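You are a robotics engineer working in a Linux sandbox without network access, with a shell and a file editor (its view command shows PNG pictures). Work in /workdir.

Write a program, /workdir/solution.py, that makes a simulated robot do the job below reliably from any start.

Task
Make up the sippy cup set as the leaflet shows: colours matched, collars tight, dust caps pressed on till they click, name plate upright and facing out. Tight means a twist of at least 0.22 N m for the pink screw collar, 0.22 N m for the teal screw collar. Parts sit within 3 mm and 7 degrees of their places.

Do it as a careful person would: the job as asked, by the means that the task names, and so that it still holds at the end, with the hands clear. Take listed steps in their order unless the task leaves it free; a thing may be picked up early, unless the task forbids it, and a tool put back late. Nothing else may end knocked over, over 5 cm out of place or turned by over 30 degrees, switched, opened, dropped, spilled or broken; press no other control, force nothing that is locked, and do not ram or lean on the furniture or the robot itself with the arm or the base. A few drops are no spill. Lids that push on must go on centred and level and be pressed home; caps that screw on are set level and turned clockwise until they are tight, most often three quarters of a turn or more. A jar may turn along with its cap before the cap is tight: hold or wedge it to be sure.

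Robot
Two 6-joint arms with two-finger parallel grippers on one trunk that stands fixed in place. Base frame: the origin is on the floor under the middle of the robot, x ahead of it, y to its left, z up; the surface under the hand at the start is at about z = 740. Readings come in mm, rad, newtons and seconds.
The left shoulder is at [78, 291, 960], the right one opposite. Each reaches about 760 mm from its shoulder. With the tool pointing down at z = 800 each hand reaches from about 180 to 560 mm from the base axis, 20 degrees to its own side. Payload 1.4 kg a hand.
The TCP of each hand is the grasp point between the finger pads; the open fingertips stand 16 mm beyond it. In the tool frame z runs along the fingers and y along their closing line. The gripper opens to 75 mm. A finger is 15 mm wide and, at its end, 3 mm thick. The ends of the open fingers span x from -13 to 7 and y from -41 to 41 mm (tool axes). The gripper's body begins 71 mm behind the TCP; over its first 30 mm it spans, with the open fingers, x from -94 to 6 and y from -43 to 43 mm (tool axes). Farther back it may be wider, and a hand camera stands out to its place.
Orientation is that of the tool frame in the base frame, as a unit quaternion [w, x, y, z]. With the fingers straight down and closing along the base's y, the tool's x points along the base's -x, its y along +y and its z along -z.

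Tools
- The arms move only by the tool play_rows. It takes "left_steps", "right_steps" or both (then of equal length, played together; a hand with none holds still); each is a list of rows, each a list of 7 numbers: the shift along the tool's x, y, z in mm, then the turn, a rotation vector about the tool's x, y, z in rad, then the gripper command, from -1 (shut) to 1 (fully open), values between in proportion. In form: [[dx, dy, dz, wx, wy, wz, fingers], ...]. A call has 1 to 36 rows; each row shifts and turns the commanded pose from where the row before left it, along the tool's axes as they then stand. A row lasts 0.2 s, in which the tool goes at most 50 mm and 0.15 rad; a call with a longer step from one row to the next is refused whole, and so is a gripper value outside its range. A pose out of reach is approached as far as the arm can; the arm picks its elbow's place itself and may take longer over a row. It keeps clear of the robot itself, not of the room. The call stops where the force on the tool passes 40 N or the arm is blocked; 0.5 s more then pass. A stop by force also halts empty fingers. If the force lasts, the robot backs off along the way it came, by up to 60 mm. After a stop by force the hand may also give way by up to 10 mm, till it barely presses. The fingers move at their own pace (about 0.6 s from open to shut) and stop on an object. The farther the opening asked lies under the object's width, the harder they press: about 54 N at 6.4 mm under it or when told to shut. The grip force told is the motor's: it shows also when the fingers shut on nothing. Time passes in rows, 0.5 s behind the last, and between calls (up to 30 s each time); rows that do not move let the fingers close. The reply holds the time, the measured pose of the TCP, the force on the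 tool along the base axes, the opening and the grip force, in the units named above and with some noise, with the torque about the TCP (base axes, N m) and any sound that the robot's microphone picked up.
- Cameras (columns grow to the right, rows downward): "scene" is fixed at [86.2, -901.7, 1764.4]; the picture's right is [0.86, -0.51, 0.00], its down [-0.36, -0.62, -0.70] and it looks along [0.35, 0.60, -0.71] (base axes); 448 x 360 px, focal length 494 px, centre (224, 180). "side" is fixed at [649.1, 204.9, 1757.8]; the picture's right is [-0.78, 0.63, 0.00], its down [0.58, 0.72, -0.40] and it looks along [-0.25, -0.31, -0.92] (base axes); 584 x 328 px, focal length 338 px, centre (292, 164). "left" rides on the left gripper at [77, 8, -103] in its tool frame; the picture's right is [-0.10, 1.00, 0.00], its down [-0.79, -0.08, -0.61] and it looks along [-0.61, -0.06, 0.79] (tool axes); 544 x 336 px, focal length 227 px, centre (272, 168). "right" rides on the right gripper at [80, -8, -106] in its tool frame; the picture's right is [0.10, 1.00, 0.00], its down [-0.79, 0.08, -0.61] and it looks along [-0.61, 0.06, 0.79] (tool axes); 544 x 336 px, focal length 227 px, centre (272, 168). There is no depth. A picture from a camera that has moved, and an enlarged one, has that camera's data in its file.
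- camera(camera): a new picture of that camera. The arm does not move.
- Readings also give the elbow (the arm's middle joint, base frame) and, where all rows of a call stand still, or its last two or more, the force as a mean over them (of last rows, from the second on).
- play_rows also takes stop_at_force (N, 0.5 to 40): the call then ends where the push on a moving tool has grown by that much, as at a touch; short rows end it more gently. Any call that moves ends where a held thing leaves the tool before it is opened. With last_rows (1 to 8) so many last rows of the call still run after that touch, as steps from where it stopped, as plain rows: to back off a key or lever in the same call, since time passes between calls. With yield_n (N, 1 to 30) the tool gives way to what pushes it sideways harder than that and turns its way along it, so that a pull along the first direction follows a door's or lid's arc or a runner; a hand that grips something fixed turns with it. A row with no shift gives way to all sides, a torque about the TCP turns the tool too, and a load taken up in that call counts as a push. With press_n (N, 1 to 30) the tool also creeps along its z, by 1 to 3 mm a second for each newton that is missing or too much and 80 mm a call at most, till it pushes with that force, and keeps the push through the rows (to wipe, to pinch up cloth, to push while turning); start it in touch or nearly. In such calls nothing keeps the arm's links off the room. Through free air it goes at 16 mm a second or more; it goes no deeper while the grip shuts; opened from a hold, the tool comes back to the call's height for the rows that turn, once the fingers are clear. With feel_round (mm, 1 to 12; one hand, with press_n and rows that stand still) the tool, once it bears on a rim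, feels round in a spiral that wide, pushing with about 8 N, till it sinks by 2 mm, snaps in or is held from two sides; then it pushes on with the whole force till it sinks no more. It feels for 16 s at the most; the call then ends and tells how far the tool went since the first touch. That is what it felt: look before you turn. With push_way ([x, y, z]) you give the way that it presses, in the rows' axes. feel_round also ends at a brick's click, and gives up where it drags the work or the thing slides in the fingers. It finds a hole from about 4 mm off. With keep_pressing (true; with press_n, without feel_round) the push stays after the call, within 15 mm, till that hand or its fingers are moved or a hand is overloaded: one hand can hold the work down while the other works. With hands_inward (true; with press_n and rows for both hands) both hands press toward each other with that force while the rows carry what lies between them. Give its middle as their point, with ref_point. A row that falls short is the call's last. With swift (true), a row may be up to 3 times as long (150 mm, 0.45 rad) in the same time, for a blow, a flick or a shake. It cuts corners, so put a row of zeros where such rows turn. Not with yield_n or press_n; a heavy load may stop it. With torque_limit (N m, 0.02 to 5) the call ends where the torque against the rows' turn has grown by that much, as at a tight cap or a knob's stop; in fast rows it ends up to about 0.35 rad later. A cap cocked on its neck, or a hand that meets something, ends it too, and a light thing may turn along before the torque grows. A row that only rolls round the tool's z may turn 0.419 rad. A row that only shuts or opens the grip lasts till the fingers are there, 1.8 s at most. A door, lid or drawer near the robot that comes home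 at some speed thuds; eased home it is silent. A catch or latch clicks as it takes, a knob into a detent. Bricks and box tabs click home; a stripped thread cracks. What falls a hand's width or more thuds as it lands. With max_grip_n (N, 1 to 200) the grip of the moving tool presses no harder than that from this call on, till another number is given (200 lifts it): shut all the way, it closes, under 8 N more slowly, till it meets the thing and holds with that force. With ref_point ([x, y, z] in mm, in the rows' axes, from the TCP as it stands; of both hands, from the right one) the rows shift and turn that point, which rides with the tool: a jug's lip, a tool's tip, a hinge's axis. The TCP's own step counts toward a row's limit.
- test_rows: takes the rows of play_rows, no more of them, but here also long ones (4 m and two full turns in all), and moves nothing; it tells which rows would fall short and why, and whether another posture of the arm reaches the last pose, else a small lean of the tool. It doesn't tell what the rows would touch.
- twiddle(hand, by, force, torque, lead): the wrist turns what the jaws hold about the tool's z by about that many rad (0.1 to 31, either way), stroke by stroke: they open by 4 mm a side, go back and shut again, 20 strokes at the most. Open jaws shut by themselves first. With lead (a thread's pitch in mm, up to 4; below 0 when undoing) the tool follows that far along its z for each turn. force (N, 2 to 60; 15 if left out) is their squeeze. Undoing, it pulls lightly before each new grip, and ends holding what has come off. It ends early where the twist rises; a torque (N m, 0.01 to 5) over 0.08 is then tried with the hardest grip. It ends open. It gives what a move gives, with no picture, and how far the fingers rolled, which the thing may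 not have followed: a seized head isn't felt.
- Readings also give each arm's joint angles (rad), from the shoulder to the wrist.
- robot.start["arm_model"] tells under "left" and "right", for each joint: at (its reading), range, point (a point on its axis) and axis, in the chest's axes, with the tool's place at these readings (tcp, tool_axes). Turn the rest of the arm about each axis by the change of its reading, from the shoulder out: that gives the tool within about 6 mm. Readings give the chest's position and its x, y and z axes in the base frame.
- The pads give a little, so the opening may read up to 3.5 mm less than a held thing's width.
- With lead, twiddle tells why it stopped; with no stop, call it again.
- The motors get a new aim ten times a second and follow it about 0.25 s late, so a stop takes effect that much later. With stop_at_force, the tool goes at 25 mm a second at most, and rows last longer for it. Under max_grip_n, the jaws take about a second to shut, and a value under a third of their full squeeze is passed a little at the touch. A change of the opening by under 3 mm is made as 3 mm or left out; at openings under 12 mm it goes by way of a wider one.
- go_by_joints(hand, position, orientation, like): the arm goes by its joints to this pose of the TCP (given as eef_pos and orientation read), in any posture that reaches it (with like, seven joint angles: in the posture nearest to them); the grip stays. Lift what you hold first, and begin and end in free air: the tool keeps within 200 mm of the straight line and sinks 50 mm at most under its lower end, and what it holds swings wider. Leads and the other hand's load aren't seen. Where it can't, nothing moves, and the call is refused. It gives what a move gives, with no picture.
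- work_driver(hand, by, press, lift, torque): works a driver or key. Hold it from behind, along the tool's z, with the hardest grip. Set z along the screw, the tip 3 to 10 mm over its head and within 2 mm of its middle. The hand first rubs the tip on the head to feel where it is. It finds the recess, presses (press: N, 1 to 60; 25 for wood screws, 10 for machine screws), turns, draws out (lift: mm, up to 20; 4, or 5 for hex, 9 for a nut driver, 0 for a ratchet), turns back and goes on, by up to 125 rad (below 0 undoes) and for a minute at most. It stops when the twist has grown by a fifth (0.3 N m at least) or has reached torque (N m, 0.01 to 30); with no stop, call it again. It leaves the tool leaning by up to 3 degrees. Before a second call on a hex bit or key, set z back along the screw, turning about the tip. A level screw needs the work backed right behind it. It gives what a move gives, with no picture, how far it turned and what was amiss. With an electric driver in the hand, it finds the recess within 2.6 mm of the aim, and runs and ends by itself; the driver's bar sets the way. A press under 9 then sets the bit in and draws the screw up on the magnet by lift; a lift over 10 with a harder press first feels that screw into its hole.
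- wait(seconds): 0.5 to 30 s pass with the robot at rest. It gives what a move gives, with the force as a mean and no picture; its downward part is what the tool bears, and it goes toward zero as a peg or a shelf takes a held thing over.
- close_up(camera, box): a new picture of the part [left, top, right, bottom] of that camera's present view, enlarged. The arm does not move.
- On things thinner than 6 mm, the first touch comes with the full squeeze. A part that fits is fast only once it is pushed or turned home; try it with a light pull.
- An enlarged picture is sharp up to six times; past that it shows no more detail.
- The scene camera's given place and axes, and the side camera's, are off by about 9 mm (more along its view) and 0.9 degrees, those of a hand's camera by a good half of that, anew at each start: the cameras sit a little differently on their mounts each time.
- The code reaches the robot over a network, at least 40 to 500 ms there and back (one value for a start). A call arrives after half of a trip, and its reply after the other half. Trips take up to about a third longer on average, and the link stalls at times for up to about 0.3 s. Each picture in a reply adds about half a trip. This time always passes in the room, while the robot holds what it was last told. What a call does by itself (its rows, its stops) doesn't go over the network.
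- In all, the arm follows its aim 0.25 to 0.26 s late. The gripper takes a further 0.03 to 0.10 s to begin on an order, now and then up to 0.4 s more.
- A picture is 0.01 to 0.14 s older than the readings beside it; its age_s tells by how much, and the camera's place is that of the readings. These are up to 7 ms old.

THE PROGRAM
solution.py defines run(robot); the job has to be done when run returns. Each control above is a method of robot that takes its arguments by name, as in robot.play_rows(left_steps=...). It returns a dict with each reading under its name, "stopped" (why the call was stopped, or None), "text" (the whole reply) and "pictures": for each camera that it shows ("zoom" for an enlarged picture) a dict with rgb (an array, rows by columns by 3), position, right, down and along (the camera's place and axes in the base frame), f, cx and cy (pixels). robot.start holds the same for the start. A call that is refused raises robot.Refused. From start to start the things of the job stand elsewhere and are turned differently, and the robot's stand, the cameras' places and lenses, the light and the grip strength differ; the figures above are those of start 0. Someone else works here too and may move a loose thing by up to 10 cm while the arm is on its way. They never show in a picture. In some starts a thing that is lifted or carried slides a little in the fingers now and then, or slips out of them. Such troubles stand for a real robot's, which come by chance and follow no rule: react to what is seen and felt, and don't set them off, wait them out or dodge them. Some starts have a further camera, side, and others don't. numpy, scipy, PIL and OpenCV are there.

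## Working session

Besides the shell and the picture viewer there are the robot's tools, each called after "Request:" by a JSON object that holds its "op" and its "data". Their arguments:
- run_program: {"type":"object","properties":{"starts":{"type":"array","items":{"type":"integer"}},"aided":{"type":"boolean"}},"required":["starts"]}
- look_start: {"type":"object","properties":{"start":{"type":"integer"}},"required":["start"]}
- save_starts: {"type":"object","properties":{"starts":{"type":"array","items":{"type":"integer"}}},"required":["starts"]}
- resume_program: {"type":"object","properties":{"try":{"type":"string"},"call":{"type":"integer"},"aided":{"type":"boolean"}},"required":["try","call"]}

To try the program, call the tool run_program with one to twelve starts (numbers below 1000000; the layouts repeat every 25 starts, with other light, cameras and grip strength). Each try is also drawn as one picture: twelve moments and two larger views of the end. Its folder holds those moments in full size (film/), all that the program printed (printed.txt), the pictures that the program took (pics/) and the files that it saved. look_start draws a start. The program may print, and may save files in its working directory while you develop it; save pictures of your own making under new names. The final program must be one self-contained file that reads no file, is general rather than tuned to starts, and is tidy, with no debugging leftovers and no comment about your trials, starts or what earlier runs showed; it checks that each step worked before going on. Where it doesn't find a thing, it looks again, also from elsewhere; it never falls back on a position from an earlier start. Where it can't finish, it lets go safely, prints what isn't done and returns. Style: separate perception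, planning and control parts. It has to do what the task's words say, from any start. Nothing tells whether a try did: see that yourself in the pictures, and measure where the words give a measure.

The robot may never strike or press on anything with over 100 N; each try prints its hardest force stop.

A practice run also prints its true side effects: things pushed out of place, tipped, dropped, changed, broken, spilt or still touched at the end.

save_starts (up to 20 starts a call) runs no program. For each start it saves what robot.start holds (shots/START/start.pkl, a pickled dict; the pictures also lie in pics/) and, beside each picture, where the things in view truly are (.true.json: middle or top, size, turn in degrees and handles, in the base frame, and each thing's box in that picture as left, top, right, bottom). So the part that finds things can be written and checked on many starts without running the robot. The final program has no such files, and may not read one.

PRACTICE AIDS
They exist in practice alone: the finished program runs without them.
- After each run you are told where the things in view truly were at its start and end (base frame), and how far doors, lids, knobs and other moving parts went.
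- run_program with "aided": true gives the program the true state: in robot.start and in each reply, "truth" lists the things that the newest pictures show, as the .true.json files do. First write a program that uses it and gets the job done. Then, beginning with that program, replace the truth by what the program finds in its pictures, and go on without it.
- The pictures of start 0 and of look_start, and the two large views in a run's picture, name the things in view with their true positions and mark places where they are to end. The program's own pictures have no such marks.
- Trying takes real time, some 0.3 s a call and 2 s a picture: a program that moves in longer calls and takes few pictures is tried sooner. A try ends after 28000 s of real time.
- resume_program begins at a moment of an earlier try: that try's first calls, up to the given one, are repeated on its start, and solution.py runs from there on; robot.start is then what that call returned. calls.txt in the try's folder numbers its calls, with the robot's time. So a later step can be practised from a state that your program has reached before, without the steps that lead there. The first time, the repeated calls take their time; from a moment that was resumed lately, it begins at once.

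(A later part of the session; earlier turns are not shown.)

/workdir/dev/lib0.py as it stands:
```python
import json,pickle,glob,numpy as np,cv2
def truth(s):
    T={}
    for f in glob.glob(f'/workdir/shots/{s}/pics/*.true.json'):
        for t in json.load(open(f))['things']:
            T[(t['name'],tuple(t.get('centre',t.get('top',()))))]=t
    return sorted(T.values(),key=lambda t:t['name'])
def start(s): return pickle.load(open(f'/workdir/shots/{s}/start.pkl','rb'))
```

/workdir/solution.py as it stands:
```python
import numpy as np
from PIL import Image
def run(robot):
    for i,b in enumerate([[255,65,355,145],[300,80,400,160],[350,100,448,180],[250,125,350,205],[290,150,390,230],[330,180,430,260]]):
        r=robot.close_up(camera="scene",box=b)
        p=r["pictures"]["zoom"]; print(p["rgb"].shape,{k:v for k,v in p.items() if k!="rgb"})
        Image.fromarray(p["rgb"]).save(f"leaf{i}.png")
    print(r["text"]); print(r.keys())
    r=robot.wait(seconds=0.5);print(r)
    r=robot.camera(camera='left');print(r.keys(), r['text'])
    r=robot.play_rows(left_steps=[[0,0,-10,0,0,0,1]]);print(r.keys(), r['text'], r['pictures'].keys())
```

View /workdir/tmp/a.png

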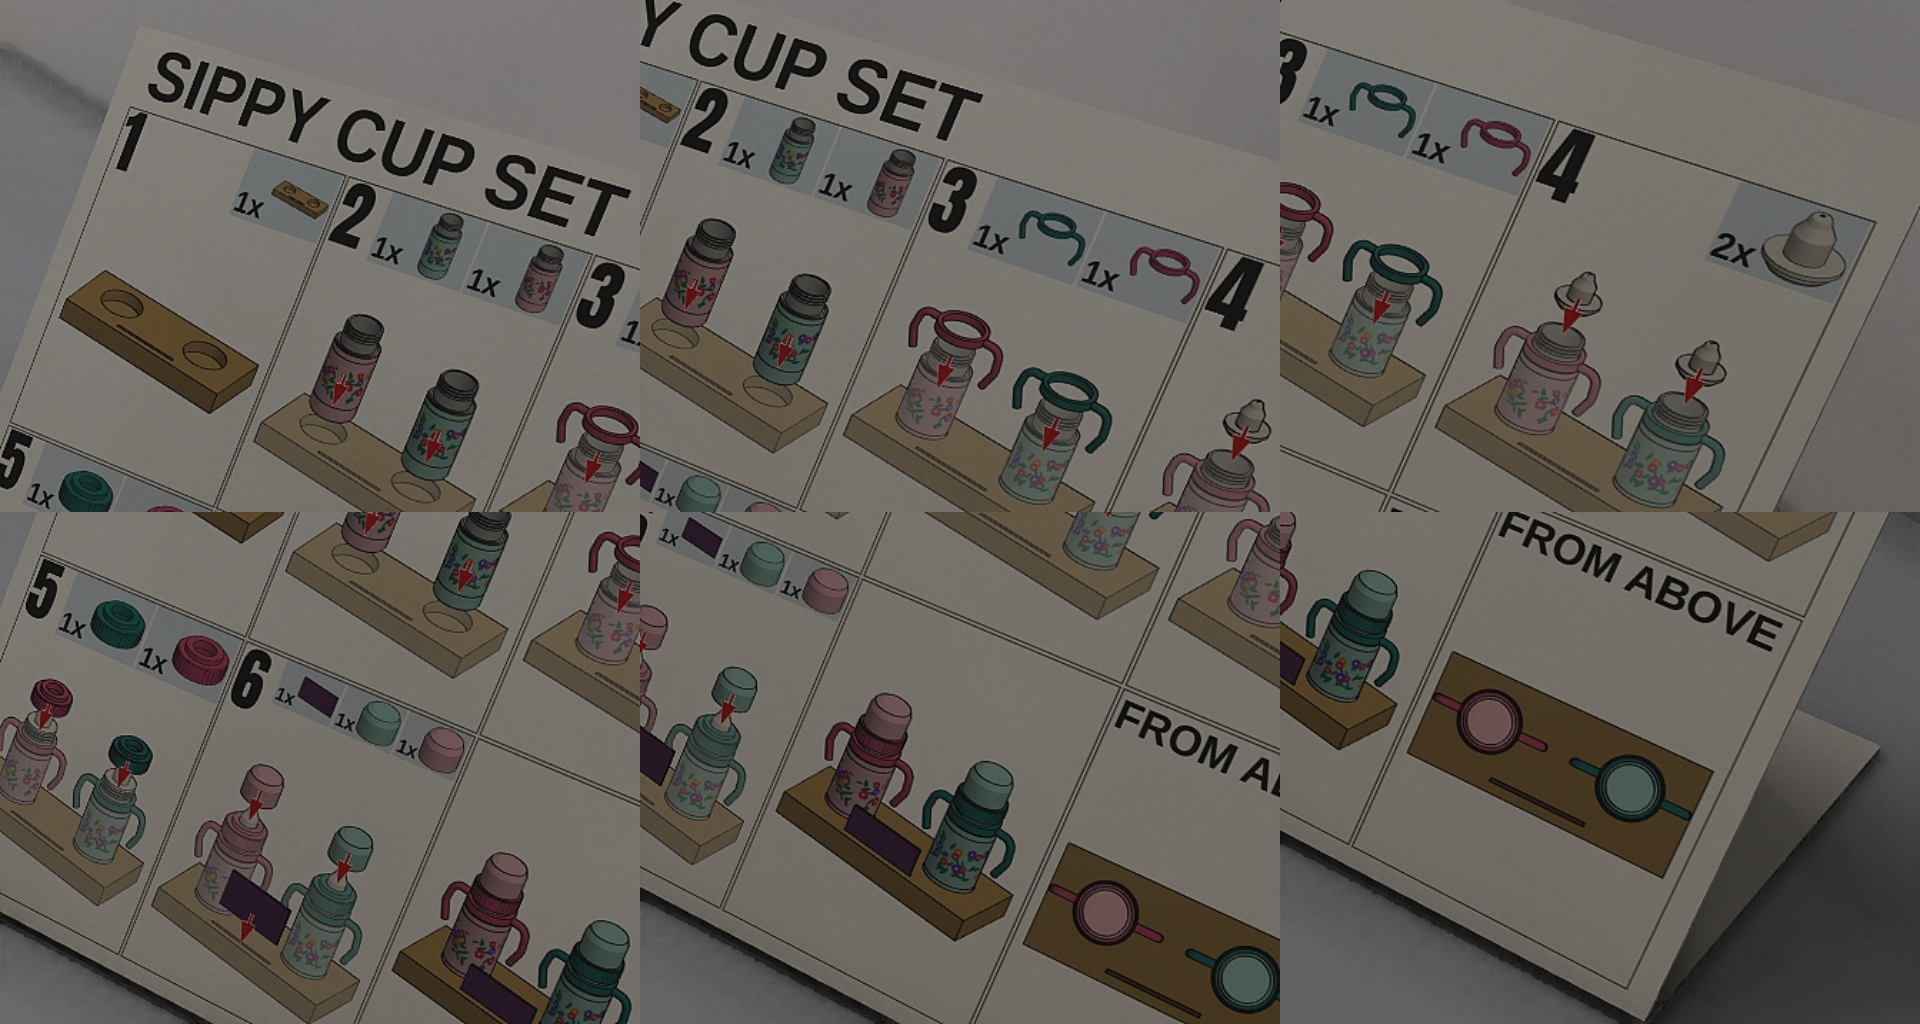

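View /workdir/runs/005_start23/film.png

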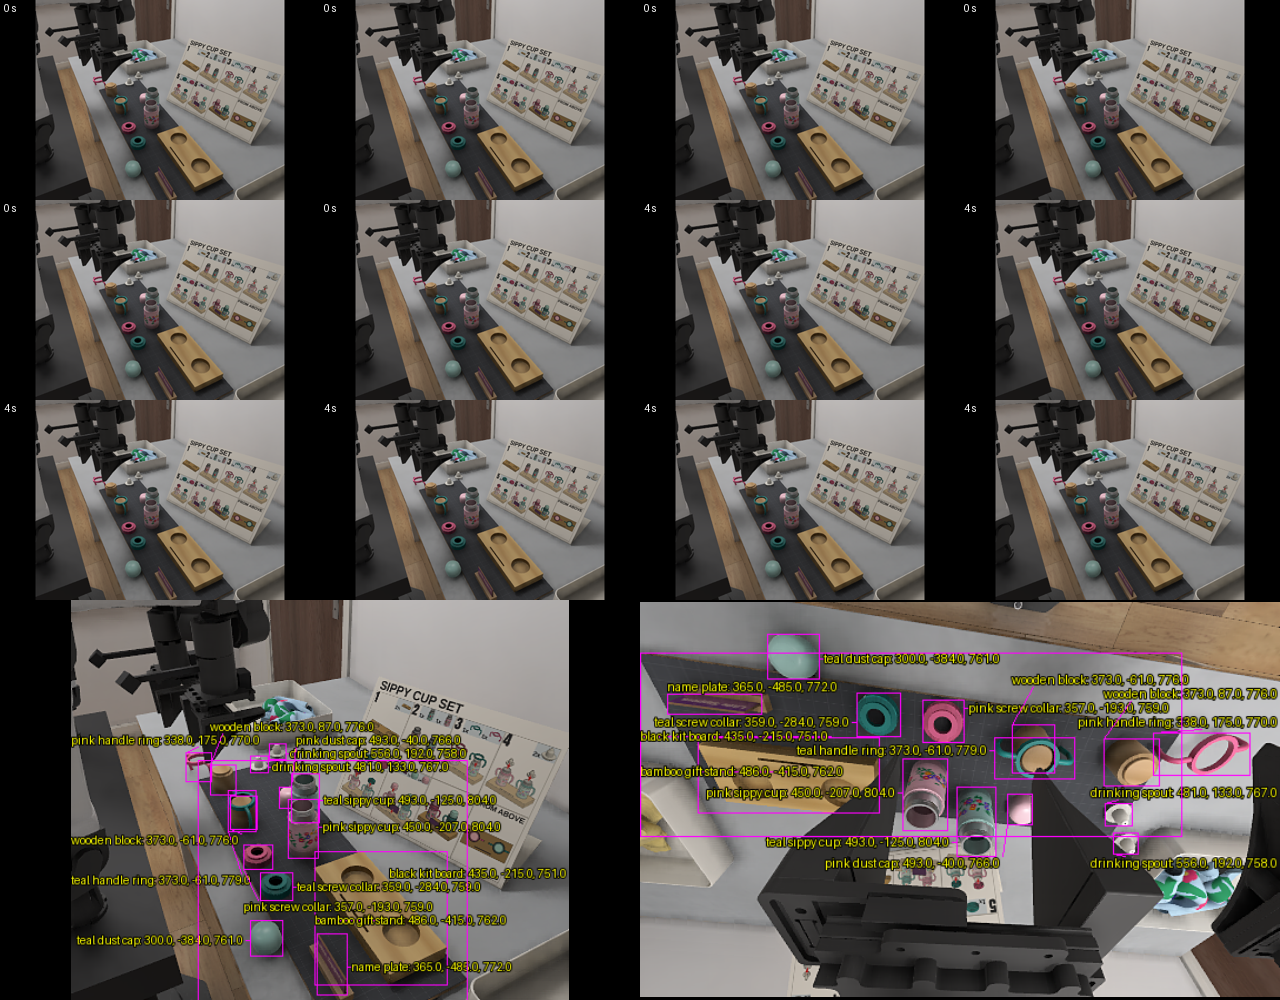

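```bash
cd /workdir; cat > dev/kin0.py <<'E'
import numpy as np, sys
sys.path.insert(0,'/workdir/dev')
from lib0 import *
from scipy.spatial.transform import Rotation as Rot
J=[0,1,3,4,5,6]
def rotv(v): return Rot.from_rotvec(v).as_matrix()
class Arm:
    def __init__(s,m,chest=np.array([0,0,960.])):
        s.q0=np.array(m['at'])[J]; s.rng=np.array(m['range'])[J]; s.p=np.array(m['point'])[J]+chest
        a=np.array(m['axis'])[J]; s.a=a/np.linalg.norm(a,axis=1)[:,None]
        s.t=np.array(m['tcp'])+chest; s.R=np.array(m['tool_axes']).T
    def fk(s,q,jac=False):
        R=np.eye(3);t=np.zeros(3);A=[];P=[]
        for i in range(6):
            A.append(R@s.a[i]);P.append(R@s.p[i]+t)
            Ri=rotv(s.a[i]*(q[i]-s.q0[i])); t=t+R@(s.p[i]-Ri@s.p[i]); R=R@Ri
        p=R@s.t+t
        if jac:
            A=np.array(A);P=np.array(P)
            return p,R@s.R,np.vstack([np.cross(A,p-P).T,A.T])
        return p,R@s.R
    def ik(s,p,R,q=None):
        q=s.q0.copy() if q is None else q.copy()
        for it in range(60):
            pp,RR,Jm=s.fk(q,True)
            e=np.r_[p-pp,200*Rot.from_matrix(R@RR.T).as_rotvec()]
            if np.linalg.norm(e)<0.05: break
            Jm[3:]*=200
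            dq=np.linalg.solve(Jm.T@Jm+100*np.eye(6),Jm.T@e)
            dq*=min(1,0.4/np.abs(dq).max())
            q=np.clip(q+dq,s.rng[:,0],s.rng[:,1]); q[2]=max(q[2],0.27)
        return q,np.linalg.norm(e)
def pose(yaw,tilt):
    R0=np.diag([-1.,1,-1])
    return rotv([0,0,yaw])@rotv([0,-tilt,0])@R0
if __name__=='__main__':
    d=start(0); A=Arm(d['arm_model']['right'])
    np.set_printoptions(precision=2,suppress=True,linewidth=200)
    for s in (1,3,8):
        e=start(s); q=np.array(e['right_joint angles'])[J]; print(A.fk(q)[0],e['right_eef_pos'])
    for (x,y) in ((543,-100),(543,-230),(543,-430),(493,-480),(443,-300)):
      for z in (875,):
        az=np.arctan2(y+300,x-60)
        print(x,y,z,'r',np.hypot(x-60,y+300))
        for t in (0,10,20,30,40,50,60):
            row=''
            for yaw in range(-120,121,15):
                q,e=A.ik(np.array([x,y,z]),pose(az+np.radians(yaw),np.radians(t)))
                row+=' %4.2f'%q[2] if e<1 else '   . '
            print('  t',t,row)
E
python3 dev/kin0.py
```

```text
[ 300.76 -145.18  972.31] [301.0, -145.3, 972.4]
[ 284.23 -423.36  969.73] [284.3, -423.1, 969.9]
[ 237.1  -487.92 1007.55] [237.1, -487.7, 1007.3]
543 -100 875 r 522.7705041411575
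  t 0  0.63   .    .    .    .    .    .    .    .    .    .    .    .    .    .    .  0.63
  t 10    .    .    .    .    .    .    .    .    .    .    .    .    .    .    .    .    . 
  t 20    .    .    .    .  0.60 0.75 0.84 0.90 0.91 0.89 0.84 0.75 0.60   .    .    .    . 
  t 30    .    .    .  0.57 0.90 1.09 1.21 1.28 1.30 1.28 1.21 1.09 0.90 0.57   .    .    . 
  t 40    .    .    .  0.71 1.10 1.33 1.48 1.57 1.59 1.57 1.48 1.33 1.10 0.71   .    .    . 
  t 50    .    .    .  0.79 1.26 1.53 1.70 1.80 1.83 1.80 1.70 1.53 1.26 0.79   .    .    . 
  t 60    .    .    .  0.83 1.40 1.70 1.89 1.99 2.02 1.99 1.89 1.70 1.40 0.83   .    .    . 
543 -230 875 r 488.04610437949407
  t 0  1.06 0.95 0.82 0.65   .    .    .    .    .    .    .    .    .  0.65 0.82 0.95 1.06
  t 10    .  0.83 0.82 0.82 0.81 0.81 0.81 0.80 0.80 0.80 0.81 0.81 0.81 0.82 0.82 0.83   . 
  t 20    .    .  0.81 0.94 1.04 1.12 1.18 1.22 1.23 1.22 1.18 1.12 1.04 0.94 0.81   .    . 
  t 30    .    .  0.76 1.03 1.22 1.36 1.46 1.51 1.53 1.51 1.46 1.36 1.22 1.03 0.76   .    . 
  t 40    .    .  0.68 1.09 1.36 1.56 1.69 1.76 1.78 1.76 1.69 1.56 1.36 1.09 0.68   .    . 
  t 50    .    .    .  1.14 1.49 1.73 1.88 1.97 2.00 1.97 1.88 1.73 1.49 1.14   .    .    . 
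  t 60    .    .    .  1.15 1.60 1.88 2.05 2.15 2.18 2.15 2.05 1.88 1.60 1.15   .    .    . 
543 -430 875 r 500.18896429249617
  t 0  0.94 0.81 0.63   .    .    .    .    .    .    .    .    .    .    .  0.63 0.81 0.94
  t 10    .  0.65 0.64 0.63 0.63 0.62 0.62 0.61 0.61 0.61 0.62 0.62 0.63 0.63 0.64 0.65   . 
  t 20    .    .  0.62 0.79 0.92 1.01 1.08 1.12 1.13 1.12 1.08 1.01 0.92 0.79 0.62   .    . 
  t 30    .    .  0.55 0.90 1.12 1.27 1.38 1.44 1.46 1.44 1.38 1.27 1.12 0.90 0.55   .    . 
  t 40    .    .    .  0.98 1.28 1.48 1.62 1.69 1.72 1.69 1.62 1.48 1.28 0.98   .    .    . 
  t 50    .    .    .  1.03 1.41 1.66 1.82 1.91 1.94 1.91 1.82 1.66 1.41 1.03   .    .    . 
  t 60    .    .    .  1.05 1.53 1.82 2.00 2.10 2.13 2.10 2.00 1.82 1.53 1.05   .    .    . 
493 -480 875 r 468.92323465573764
  t 0  1.22 1.13 1.03 0.91 0.79 0.65 0.51   .    .    .  0.51 0.65 0.78 0.91 1.03 1.13 1.22
  t 10    .  1.03 1.03 1.03 1.02 1.02 1.02 1.02 1.02 1.02 1.02 1.02 1.02 1.03 1.03 1.03   . 
  t 20    .  0.91 1.02 1.12 1.21 1.27 1.32 1.35 1.36 1.35 1.32 1.27 1.21 1.12 1.02 0.91   . 
  t 30    .    .  0.99 1.19 1.36 1.48 1.57 1.62 1.64 1.62 1.57 1.48 1.36 1.19 0.99   .    . 
  t 40    .    .  0.93 1.24 1.48 1.66 1.79 1.86 1.88 1.86 1.79 1.66 1.48 1.24 0.93   .    . 
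  t 50    .    .  0.83 1.28 1.60 1.83 1.98 2.06 2.09 2.06 1.98 1.83 1.60 1.28 0.83   .    . 
  t 60    .    .    .  1.29 1.70 1.97 2.14 2.24 2.27 2.24 2.14 1.97 1.70 1.29   .    .    . 
443 -300 875 r 383.0
  t 0  1.75 1.69 1.63 1.56 1.50 1.45 1.41 1.38 1.37 1.38 1.41 1.45 1.50 1.56 1.63 1.69 1.75
  t 10    .  1.63 1.63 1.63 1.63 1.62 1.62 1.62 1.62 1.62 1.62 1.62 1.63 1.63 1.63 1.63   . 
  t 20    .  1.56 1.62 1.68 1.74 1.79 1.82 1.84 1.85 1.84 1.82 1.79 1.74 1.68 1.62 1.56   . 
  t 30    .  1.47 1.60 1.72 1.84 1.94 2.01 2.05 2.06 2.05 2.01 1.94 1.84 1.72 1.60 1.47   . 
  t 40    .    .  1.56 1.75 1.93 2.08 2.18 2.24 2.26 2.24 2.18 2.08 1.93 1.75 1.56   .    . 
  t 50    .    .  1.51 1.77 2.01 2.21 2.34 2.43 2.45 2.43 2.34 2.21 2.01 1.77 1.50   .    . 
  t 60    .    .    .  1.76 2.08 2.33 2.50 2.59 2.62 2.59 2.50 2.33 2.08 1.76   .    .    . 
```

```bash
cd /workdir; cat > dev/exp_base.py <<'E'
import numpy as np, pickle, cv2
from scipy.spatial.transform import Rotation as Rot
np.set_printoptions(precision=2,suppress=True,linewidth=200)
def rotv(v): return Rot.from_rotvec(v).as_matrix()
def logR(R): return Rot.from_matrix(R).as_rotvec()
def quat(q): return Rot.from_quat([q[1],q[2],q[3],q[0]]).as_matrix()
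def pose(yaw,tilt,roll=0): return rotv([0,0,np.radians(yaw)])@rotv([0,-np.radians(tilt),0])@rotv([np.radians(roll),0,0])@np.diag([-1.,1,-1])
LOG=[]
class H:
    def __init__(s,robot,side):
        s.r=robot;s.s=side;s.last=robot.start;s.g=1;s.p,s.R=s.meas()
    def meas(s): return np.array(s.last[s.s+'_eef_pos']),quat(s.last[s.s+'_orientation'])
    def go(s,p,R,g=None,step=30,hold=1,frm='cmd',**k):
        if g is not None: s.g=g
        p0,R0=(s.p,s.R) if frm=='cmd' else s.meas()
        p=np.array(p,float);w=logR(R0.T@R)
        n=int(max(1,np.ceil(np.linalg.norm(p-p0)/step),np.ceil(np.linalg.norm(w)/0.13)))
        rows=[list((R0@rotv(w*i/n)).T@(p-p0)/n)+list(w/n)+[s.g] for i in range(n)]+[[0]*6+[s.g]]*hold
        rows=[[float(x) for x in r] for r in rows]
        s.last=s.r.play_rows(**{s.s+'_steps':rows},**k); s.p,s.R=p,R
        m,Rm=s.meas()
        print(s.s,'t',s.last['clock'],'go',p,'err',m-p,np.degrees(logR(Rm@R.T)),'F',s.last[s.s+'_contact_force'],s.last[s.s+'_moment'],s.last['stopped'])
        return s.last
    def snap(s,tag='',box=None):
        r=s.r.camera(camera=s.s) if box is None else s.r.close_up(camera=s.s,box=[int(b) for b in box])
        pic=list(r['pictures'].values())[0]
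        LOG.append(dict(tag=tag,side=s.s,pic=pic,box=box,state={k:v for k,v in s.last.items() if k not in('text','pictures')},truth=r.get('truth'),cmd=(s.p,s.R)))
        return pic
def dump(robot): pickle.dump((robot.start,LOG),open('log.pkl','wb'))
E
cat dev/exp_base.py > solution.py; cat >> solution.py <<'E'
def run(robot):
    L=H(robot,'left');R=H(robot,'right')
    L.go([300,350,1000],pose(0,0))
    T={t['name']:t for t in robot.start['truth']['things']} if isinstance(robot.start['truth'],dict) else {t['name']:t for t in robot.start['truth']}
    c=np.array(T['bamboo gift stand']['centre'])
    for dx,dy,z,yaw,tilt in [(-60,0,950,0,0),(-60,0,900,0,0),(-60,0,950,0,0),(-60,0,950,0,-15),(-60,0,950,0,15),(-60,0,950,0,30),(-60,0,900,30,0),(-60,0,900,-30,0),(-30,0,880,60,0),(-30,0,880,-60,0),(-30,0,880,90,0),(-30,0,880,0,0),(-30,0,880,-90,0),(0,0,880,0,25),(0,60,880,40,25),(0,-60,880,-40,25),(-140,0,880,0,0),(-140,0,950,0,0)]:
        R.go([c[0]+dx,c[1]+dy,z],pose(yaw,tilt),hold=2)
        R.snap()
    dump(robot)
E
```

```text
(no output)
```

Request:
{"op": "run_program", "data": {"starts": [0], "aided": true}}

```text
start 0: the program ran to its end; ended at 55 s after 37 calls; force stops 0; side effects: none; picture: runs/006_start0/film.png
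truly, at the start (base frame, mm): bamboo gift stand middle [486.0, -315.0, 762.0], turned -90.0 degrees; pink sippy cup middle [460.0, -123.0, 804.0], turned -122.0 degrees; pink handle ring middle [311.0, 226.0, 770.0], turned 11.0 degrees; drinking spout middle [428.0, 285.0, 758.0], turned 126.0 degrees; teal sippy cup middle [493.0, -25.0, 804.0], turned -90.0 degrees; teal handle ring middle [373.0, 39.0, 779.0], turned -90.0 degrees; drinking spout middle [562.0, 231.0, 762.0], turned -21.0 degrees; name plate middle [365.0, -385.0, 772.0], turned -90.0 degrees; pink screw collar middle [373.0, -80.0, 759.0], turned 90.0 degrees; pink dust cap middle [558.0, 89.0, 763.0], turned 143.0 degrees; teal screw collar middle [351.0, -151.0, 759.0], turned 4.0 degrees; teal dust cap middle [377.0, -276.0, 766.0], turned 78.0 degrees; wooden block middle [373.0, 187.0, 776.0], turned -90.0 degrees; wooden block middle [373.0, 39.0, 776.0], turned -90.0 degrees; black kit board middle [435.0, -115.0, 751.0], turned -90.0 degrees
truly, at the end (base frame, mm): bamboo gift stand middle [486.0, -315.0, 762.0], turned -90.0 degrees; pink sippy cup middle [460.0, -123.0, 804.0], turned -122.0 degrees; pink handle ring middle [311.0, 226.0, 770.0], turned 11.0 degrees; drinking spout middle [428.0, 285.0, 758.0], turned 126.0 degrees; teal sippy cup middle [493.0, -25.0, 804.0], turned -90.0 degrees; teal handle ring middle [373.0, 39.0, 779.0], turned -90.0 degrees; drinking spout middle [562.0, 231.0, 762.0], turned -21.0 degrees; name plate middle [365.0, -385.0, 772.0], turned -90.0 degrees; pink screw collar middle [373.0, -80.0, 759.0], turned 90.0 degrees; pink dust cap middle [558.0, 89.0, 763.0], turned 143.0 degrees; teal screw collar middle [351.0, -151.0, 759.0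], turned 4.0 degrees; teal dust cap middle [377.0, -276.0, 766.0], turned 78.0 degrees; wooden block middle [373.0, 187.0, 776.0], turned -90.0 degrees; black kit board middle [435.0, -115.0, 751.0], turned -90.0 degrees; wooden block middle [373.0, 39.0, 776.0], turned -90.0 degrees; towel basket middle [635.0, 490.0, 775.0], turned -90.0 degrees
left t 2.2 go [ 300.  350. 1000.] err [ 0.7 -0.4 -0.3] [ 0.23 -0.34  0.23] F [-2.1, -0.1, -0.3] [0.0, -0.04, 0.03] None
right t 4.9 go [ 426. -315.  950.] err [-1.   1.8  2.3] [-0.23 -0.23 -0.34] F [-5.9, -0.3, -2.4] [-0.03, -0.04, -0.01] None
right t 6.5 go [ 426. -315.  900.] err [-0.5  0.   4. ] [-0.23  0.   -0.34] F [0.5, 0.7, 2.7] [-0.03, 0.06, -0.05] None
right t 8.2 go [ 426. -315.  950.] err [ 0.1  0.2 -1.7] [-0.23  0.11 -0.34] F [-0.5, 0.1, -2.2] [-0.04, -0.01, -0.06] None
right t 9.6 go [ 426. -315.  950.] err [-1.1  0.6 -0.5] [-0.13 -7.78 -0.1 ] F [-1.7, 0.0, 0.7] [0.03, 0.0, -0.02] None
right t 11.9 go [ 426. -315.  950.] err [-1.8  0.2 -1.9] [-0.23 -7.26 -0.03] F [4.3, 0.1, 0.4] [-0.01, 0.04, 0.0] None
right t 13.7 go [ 426. -315.  950.] err [-2.3 -0.2 -1.7] [-0.41 -7.2  -0.23] F [4.3, -0.2, 0.4] [-0.06, 0.05, -0.01] None
right t 16.2 go [ 426. -315.  900.] err [ 5.9  0.6 -1.5] [ 0.3  -7.76 -0.26] F [-5.4, -0.2, -1.2] [0.02, -0.06, 0.0] None
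right t 19.2 go [ 426. -315.  900.] err [ 5.5  0.5 -1.3] [-0.29 -7.28  0.4 ] F [4.0, -0.4, 0.0] [-0.03, -0.02, -0.01] None
right t 23.1 go [ 456. -315.  880.] err [ 6.8 -0.4  2.3] [ 0.13 -7.34 -0.5 ] F [1.8, -0.5, -0.1] [-0.01, 0.02, -0.05] None
right t 27.7 go [ 456. -315.  880.] err [ 6.3 -0.1  2.5] [-0.07 -7.24  0.14] F [5.5, -0.4, -0.5] [-0.02, 0.03, 0.04] None
right t 33.2 go [ 456. -315.  880.] err [ 6.4 -0.8  2.2] [-0.   -7.14 -0.41] F [4.8, 0.2, -0.2] [0.01, 0.05, -0.03] None
right t 37.0 go [ 456. -315.  880.] err [ 8.4 -0.4  3.3] [-0.46 -7.45  0.  ] F [-6.2, 0.6, -0.4] [-0.02, -0.05, -0.01] None
right t 40.9 go [ 456. -315.  880.] err [7.6 0.4 2.2] [-0.08 -7.38  0.24] F [4.8, -0.8, -0.6] [0.0, 0.06, -0.01] None
right t 44.7 go [ 486. -315.  880.] err [ 6.  -1.2  6.2] [ 0.01 -7.16 -0.58] F [4.9, -0.4, -0.4] [-0.01, 0.06, -0.03] None
right t 47.2 go [ 486. -255.  880.] err [9.5 0.7 7.3] [-0.33 -7.81 -0.84] F [-5.3, 0.2, 0.0] [0.01, -0.06, -0.03] None
right t 50.6 go [ 486. -375.  880.] err [ 8.1 -0.3  8.6] [ 0.02 -7.88  0.39] F [-5.1, 1.2, -0.2] [0.01, -0.05, 0.06] None
right t 53.3 go [ 346. -315.  880.] err [ 11.3  -1.5 -11.1] [-0.46 -7.8  -0.34] F [4.9, -0.7, -0.3] [-0.03, -0.03, -0.06] None
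right t 55.1 go [ 346. -315.  950.] err [  0.5  -0.7 -13.3] [-0.46 -7.57 -0.23] F [-0.4, 0.8, -2.4] [-0.02, -0.01, 0.02] None
```

```bash
cd /workdir; cat > dev/mont.py <<'E'
import cv2,numpy as np,pickle,sys
def mont(ims,n,path,scale=1,labels=None):
    ims=[np.ascontiguousarray(i) for i in ims]
    h=max(i.shape[0] for i in ims);w=max(i.shape[1] for i in ims)
    out=[]
    for k,i in enumerate(ims):
        c=np.zeros((h,w,3),np.uint8);c[:i.shape[0],:i.shape[1]]=i[:,:,::-1]
        if scale!=1:c=cv2.resize(c,None,fx=scale,fy=scale,interpolation=cv2.INTER_AREA if scale<1 else cv2.INTER_CUBIC)
        cv2.putText(c,str(labels[k] if labels else k),(4,16),0,0.5,(0,255,255),1);out.append(c)
    while len(out)%n: out.append(np.zeros_like(out[0]))
    cv2.imwrite(path,np.vstack([np.hstack(out[i:i+n]) for i in range(0,len(out),n)]))
if __name__=='__main__':
    st,L=pickle.load(open(sys.argv[1]+'/log.pkl','rb'))
    idx=eval(sys.argv[2]) if len(sys.argv)>2 else range(len(L))
    mont([L[i]['pic']['rgb'] for i in idx],int(sys.argv[3]) if len(sys.argv)>3 else 3,'/workdir/tmp/a.png',float(sys.argv[4]) if len(sys.argv)>4 else 1,[f"{i} {L[i]['tag']}" for i in idx])
E
python3 dev/mont.py runs/006_start0 "[0,1,4,5,6,8,9,10,11,13,16,17]"
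```

```text
(no output)
```

View /workdir/tmp/a.png

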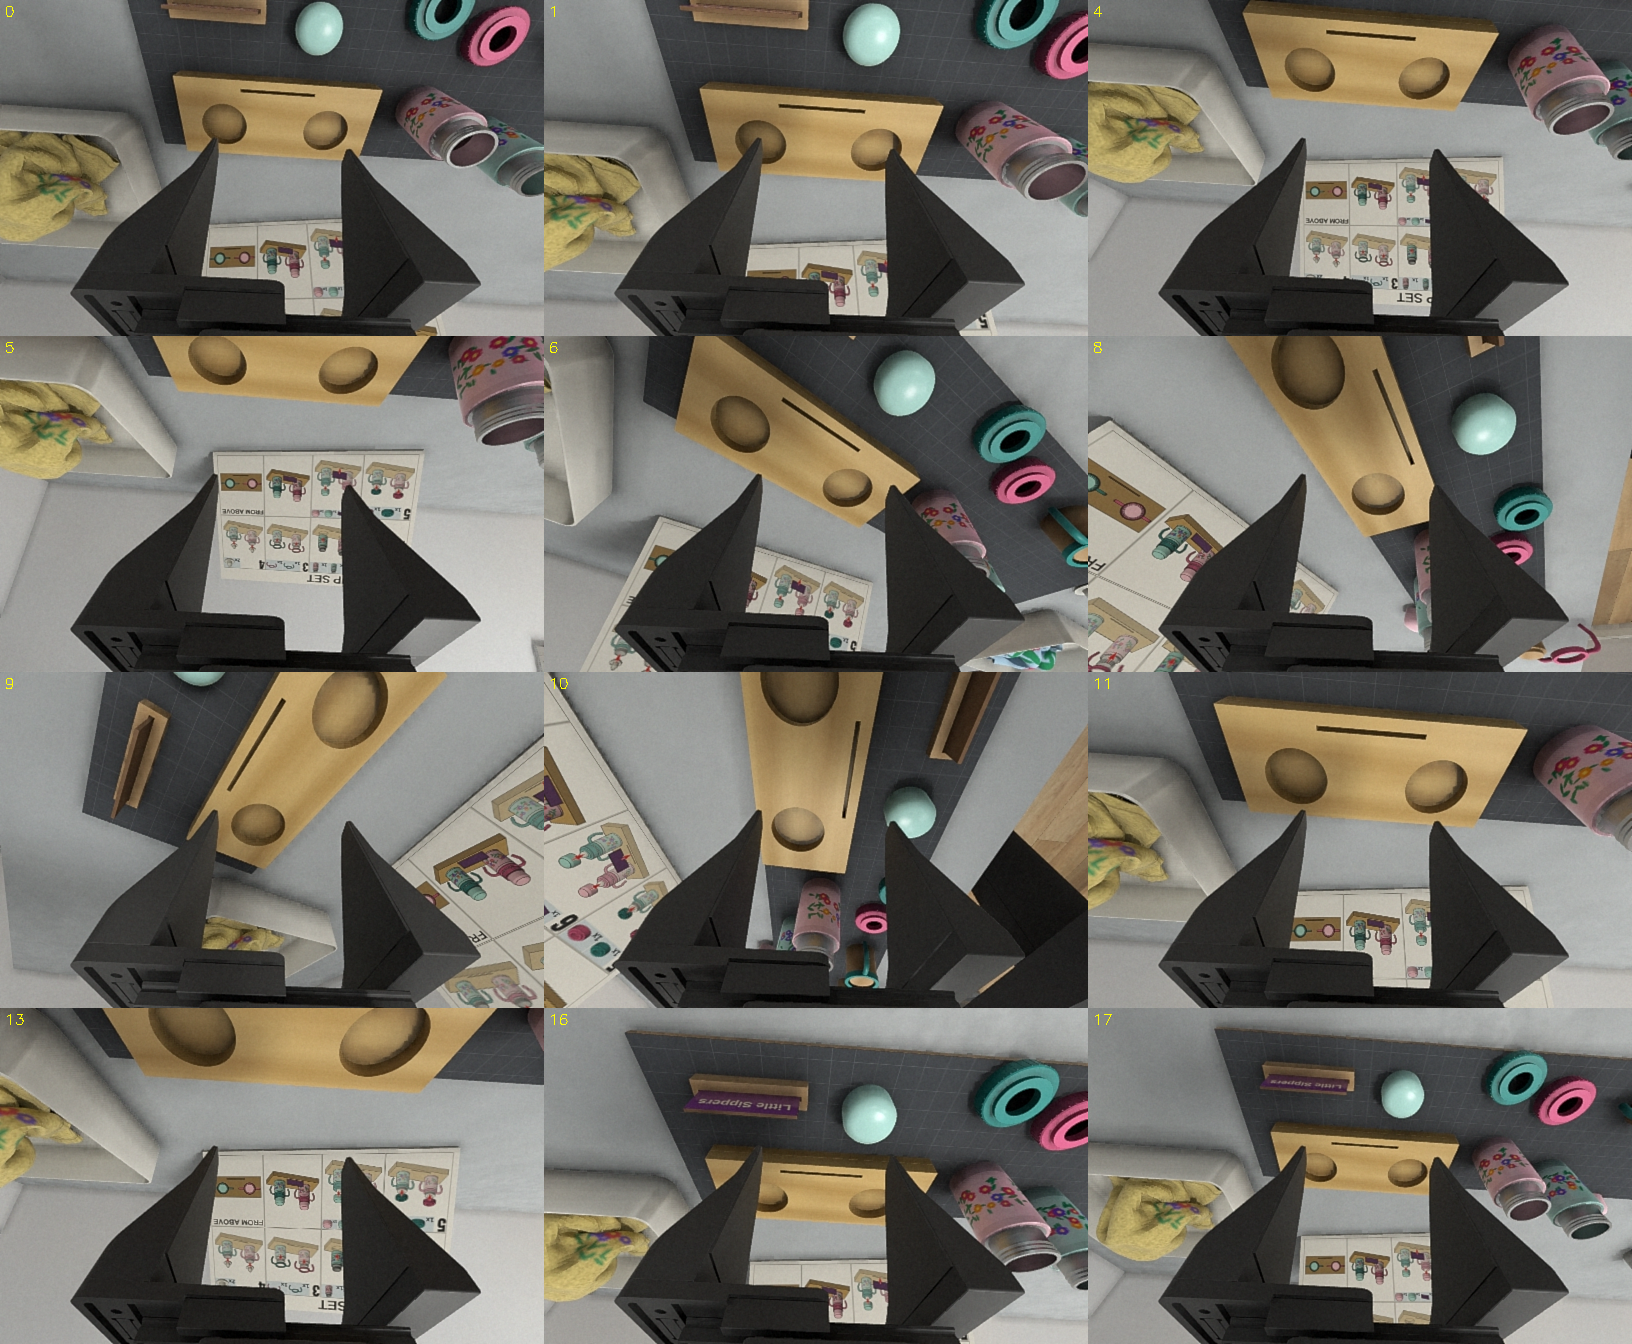

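```bash
cd /workdir; cat dev/exp_base.py > solution.py; cat >> solution.py <<'E'
def proj(pic,P):
    d=np.array(P)-pic['position']; z=d@pic['along']
    return pic['cx']+pic['f']*(d@pic['right'])/z, pic['cy']+pic['f']*(d@pic['down'])/z, z
def zoomall(h,names):
    pic=h.snap('full')
    tr=LOG[-1]['truth']; tr=tr['things'] if isinstance(tr,dict) else tr
    for t in tr:
        if any(n in t['name'] for n in names) and 'box' in t:
            l,tp,r,b=t['box']; cx,cy=(l+r)/2,(tp+b)/2; w=max(91,(r-l)*1.25,(b-tp)*1.25*544/336); hh=w*336/544
            x0=np.clip(cx-w/2,0,544-w);y0=np.clip(cy-hh/2,0,336-hh)
            h.snap(t['name'],[x0,y0,x0+w,y0+hh])
def run(robot):
    L=H(robot,'left');R=H(robot,'right')
    L.go([300,300,950],pose(0,0))
    R.go([330,-100,900],pose(0,0),hold=2); zoomall(R,['collar','cup','teal handle'])
    R.go([260,-110,870],pose(0,20),hold=2); zoomall(R,['collar','cup','teal handle'])
    R.go([330,-350,900],pose(0,0),hold=2); zoomall(R,['plate','teal dust','stand'])
    R.go([270,-350,860],pose(0,20),hold=2); zoomall(R,['plate','teal dust'])
    R.go([400,-300,880],pose(-80,0),hold=2); zoomall(R,['plate'])
    L.go([330,230,900],pose(0,0),hold=2); zoomall(L,['pink handle','spout','block'])
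    L.go([300,260,850],pose(0,20),hold=2); zoomall(L,['pink handle','spout','block'])
    L.go([480,200,880],pose(0,10),hold=2); zoomall(L,['pink dust','spout'])
    L.go([450,100,930],pose(0,20),hold=2); zoomall(L,['pink dust'])
    dump(robot)
E
```

```text
(no output)
```

Request:
{"op": "run_program", "data": {"starts": [0], "aided": true}}

```text
start 0: the program ran to its end; ended at 23 s after 19 calls; force stops 0; side effects: none; picture: runs/007_start0/film.png
truly, at the start (base frame, mm): bamboo gift stand middle [486.0, -315.0, 762.0], turned -90.0 degrees; pink sippy cup middle [460.0, -123.0, 804.0], turned -122.0 degrees; pink handle ring middle [311.0, 226.0, 770.0], turned 11.0 degrees; drinking spout middle [428.0, 285.0, 758.0], turned 126.0 degrees; teal sippy cup middle [493.0, -25.0, 804.0], turned -90.0 degrees; teal handle ring middle [373.0, 39.0, 779.0], turned -90.0 degrees; drinking spout middle [562.0, 231.0, 762.0], turned -21.0 degrees; name plate middle [365.0, -385.0, 772.0], turned -90.0 degrees; pink screw collar middle [373.0, -80.0, 759.0], turned 90.0 degrees; pink dust cap middle [558.0, 89.0, 763.0], turned 143.0 degrees; teal screw collar middle [351.0, -151.0, 759.0], turned 4.0 degrees; teal dust cap middle [377.0, -276.0, 766.0], turned 78.0 degrees; wooden block middle [373.0, 187.0, 776.0], turned -90.0 degrees; wooden block middle [373.0, 39.0, 776.0], turned -90.0 degrees; black kit board middle [435.0, -115.0, 751.0], turned -90.0 degrees
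truly, at the end (base frame, mm): bamboo gift stand middle [486.0, -315.0, 762.0], turned -90.0 degrees; pink sippy cup middle [460.0, -123.0, 804.0], turned -122.0 degrees; pink handle ring middle [311.0, 226.0, 770.0], turned 11.0 degrees; drinking spout middle [428.0, 285.0, 758.0], turned 126.0 degrees; teal sippy cup middle [493.0, -25.0, 804.0], turned -90.0 degrees; teal handle ring middle [373.0, 39.0, 779.0], turned -90.0 degrees; drinking spout middle [562.0, 231.0, 762.0], turned -21.0 degrees; name plate middle [365.0, -385.0, 772.0], turned -90.0 degrees; pink screw collar middle [373.0, -80.0, 759.0], turned 90.0 degrees; pink dust cap middle [558.0, 89.0, 763.0], turned 143.0 degrees; teal screw collar middle [351.0, -151.0, 759.0], turned 4.0 degrees; teal dust cap middle [377.0, -276.0, 766.0], turned 78.0 degrees; wooden block middle [373.0, 39.0, 776.0], turned -90.0 degrees; wooden block middle [373.0, 187.0, 776.0], turned -90.0 degrees; black kit board middle [435.0, -115.0, 751.0], turned -90.0 degrees; sippy cup leaflet middle [806.0, -222.0, 873.0], turned -81.0 degrees
left t 2.0 go [300. 300. 950.] err [-0.5 -0.9  1.3] [0.   0.34 0.23] F [2.3, 0.1, 1.3] [-0.01, 0.02, 0.03] None
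right t 3.9 go [ 330. -100.  900.] err [-0.1 -2.7  1.6] [0.11 0.46 0.11] F [-3.1, -2.8, -0.5] [0.01, 0.02, 0.05] None
right t 5.7 go [ 260. -110.  870.] err [ 1.2 -0.8 -0.1] [-0.02  0.55  0.11] F [3.0, 3.3, 1.2] [0.0, 0.09, 0.01] None
right t 8.8 go [ 330. -350.  900.] err [-3.3 -2.4 -1. ] [-0.11 -0.23 -0.11] F [-3.7, 0.7, -1.0] [-0.04, -0.02, -0.03] None
right t 10.6 go [ 270. -350.  860.] err [-3.1 -1.5  1.3] [-0.21  0.3  -0.15] F [3.9, -1.6, 0.4] [-0.01, 0.07, -0.01] None
right t 14.3 go [ 400. -300.  880.] err [-0.6 -1.2 -0.4] [-0.15 -0.18  0.3 ] F [-5.3, 0.5, -0.5] [0.02, -0.04, -0.03] None
left t 16.3 go [330. 230. 900.] err [-3.4  2.1  2. ] [-0.11  0.23 -0.34] F [-4.6, 0.6, -0.6] [0.01, 0.01, 0.02] None
left t 18.2 go [300. 260. 850.] err [-0.2 -1.1 -0.6] [-0.15  0.19  0.21] F [3.8, -0.5, -0.3] [-0.01, -0.01, 0.05] None
left t 20.8 go [480. 200. 880.] err [0.2 1.7 0. ] [-0.09 -0.44 -0.24] F [-6.3, 1.4, -1.3] [0.03, 0.0, -0.04] None
left t 22.9 go [450. 100. 930.] err [-1.4  0.5 -2.6] [ 0.02  0.42 -0.11] F [1.5, -0.6, 0.0] [-0.06, 0.05, 0.01] None
```

```bash
cd /workdir; python3 -c "
import pickle
st,L=pickle.load(open('runs/007_start0/log.pkl','rb'))
print([(i,l['tag']) for i,l in enumerate(L)])"; python3 dev/mont.py runs/007_start0 "[i for i in range(len(L)) if L[i]['tag']!='full'][:15]"
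```

```text
[(0, 'full'), (1, 'full'), (2, 'full'), (3, 'full'), (4, 'full'), (5, 'full'), (6, 'full'), (7, 'full'), (8, 'full')]Traceback (most recent call last):
  File "/workdir/dev/mont.py", line 15, in <module>
    mont([L[i]['pic']['rgb'] for i in idx],int(sys.argv[3]) if len(sys.argv)>3 else 3,'/workdir/tmp/a.png',float(sys.argv[4]) if len(sys.argv)>4 else 1,[f"{i} {L[i]['tag']}" for i in idx])
    ~~~~^^^^^^^^^^^^^^^^^^^^^^^^^^^^^^^^^^^^^^^^^^^^^^^^^^^^^^^^^^^^^^^^^^^^^^^^^^^^^^^^^^^^^^^^^^^^^^^^^^^^^^^^^^^^^^^^^^^^^^^^^^^^^^^^^^^^^^^^^^^^^^^^^^^^^^^^^^^^^^^^^^^^^^^^^^^^^^^^^^^^
  File "/workdir/dev/mont.py", line 4, in mont
    h=max(i.shape[0] for i in ims);w=max(i.shape[1] for i in ims)
ValueError: max() iterable argument is empty
```

View /workdir/tmp/a.png

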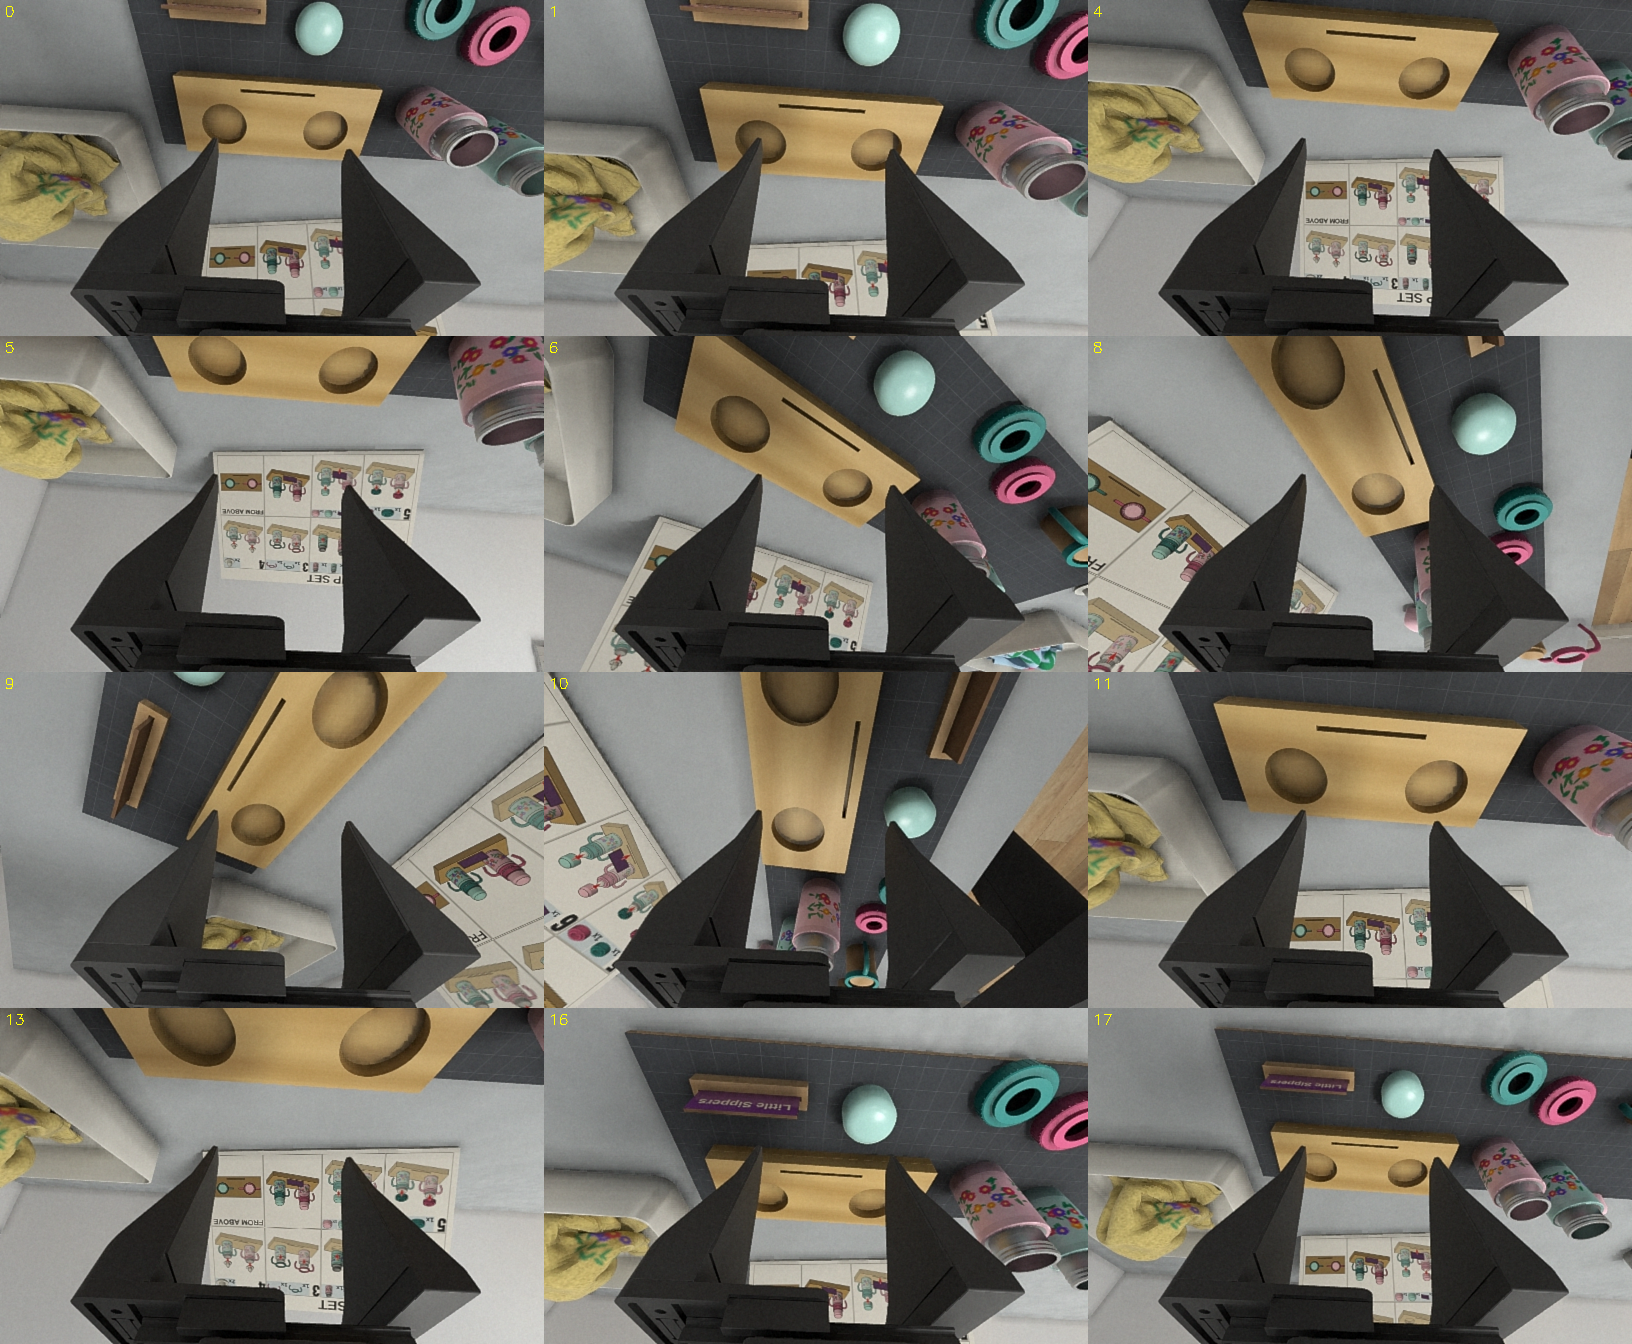

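```bash
cd /workdir; python3 -c "
import pickle
st,L=pickle.load(open('runs/007_start0/log.pkl','rb'))
print(str(L[0]['truth'])[:900]); print(str(L[0]['state'].get('truth'))[:300])"; ls runs/007_start0/pics | head -20
```

```text
[{'name': 'bamboo gift stand', 'centre': [486.0, -315.0, 762.0], 'size': [250.0, 105.0, 26.0], 'yaw': -90.0, 'tilt': 0, 'foot_top_z': [749.0, 775.0]}, {'name': 'pink sippy cup', 'centre': [460.0, -123.0, 804.0], 'size': [58.0, 58.0, 110.0], 'yaw': -122.0, 'tilt': 0, 'foot_top_z': [749.0, 859.0]}, {'name': 'pink handle ring', 'centre': [311.0, 226.0, 770.0], 'size': [114.0, 58.0, 54.0], 'yaw': 11.0, 'tilt': 6, 'foot_top_z': [738.0, 803.0]}, {'name': 'drinking spout', 'centre': [428.0, 285.0, 758.0], 'size': [44.0, 44.0, 36.0], 'yaw': 126.0, 'tilt': 0, 'foot_top_z': [740.0, 776.0]}, {'name': 'teal sippy cup', 'centre': [493.0, -25.0, 804.0], 'size': [58.0, 58.0, 110.0], 'yaw': -90.0, 'tilt': 0, 'foot_top_z': [749.0, 859.0]}, {'name': 'teal handle ring', 'centre': [373.0, 39.0, 779.0], 'size': [114.0, 58.0, 54.0], 'yaw': -90.0, 'tilt': 0, 'foot_top_z': [752.0, 806.0]}, {'name': 'drinking sp
[{'name': 'bamboo gift stand', 'centre': [486.0, -315.0, 762.0], 'size': [250.0, 105.0, 26.0], 'yaw': -90.0, 'tilt': 0, 'foot_top_z': [749.0, 775.0]}, {'name': 'pink sippy cup', 'centre': [460.0, -123.0, 804.0], 'size': [58.0, 58.0, 110.0], 'yaw': -122.0, 'tilt': 0, 'foot_top_z': [749.0, 859.0]}, {'
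000_left.json
000_left.png
000_right.json
000_right.png
000_scene.json
000_scene.png
000_side.json
000_side.png
003_right.json
003_right.png
006_right.json
006_right.png
008_right.json
008_right.png
010_right.json
010_right.png
013_right.json
013_right.png
016_left.json
016_left.png
```

```bash
cd /workdir; python3 - <<'E'
s=open('solution.py').read()
s=s.replace("""and 'box' in t:
            l,tp,r,b=t['box']; cx,cy=(l+r)/2,(tp+b)/2; w=max(91,(r-l)*1.25,(b-tp)*1.25*544/336); hh=w*336/544""",""":
            cx,cy,z=proj(pic,t['centre'])
            if not(z>0 and 15<cx<530 and 10<cy<280): continue
            w=min(544,max(91,(max(t['size'])*1.1*227/z+24)*(1.6 if max(t['size'])<112 else 1.1))); hh=w*336/544""")
open('solution.py','w').write(s)
E
```

```text
(no output)
```

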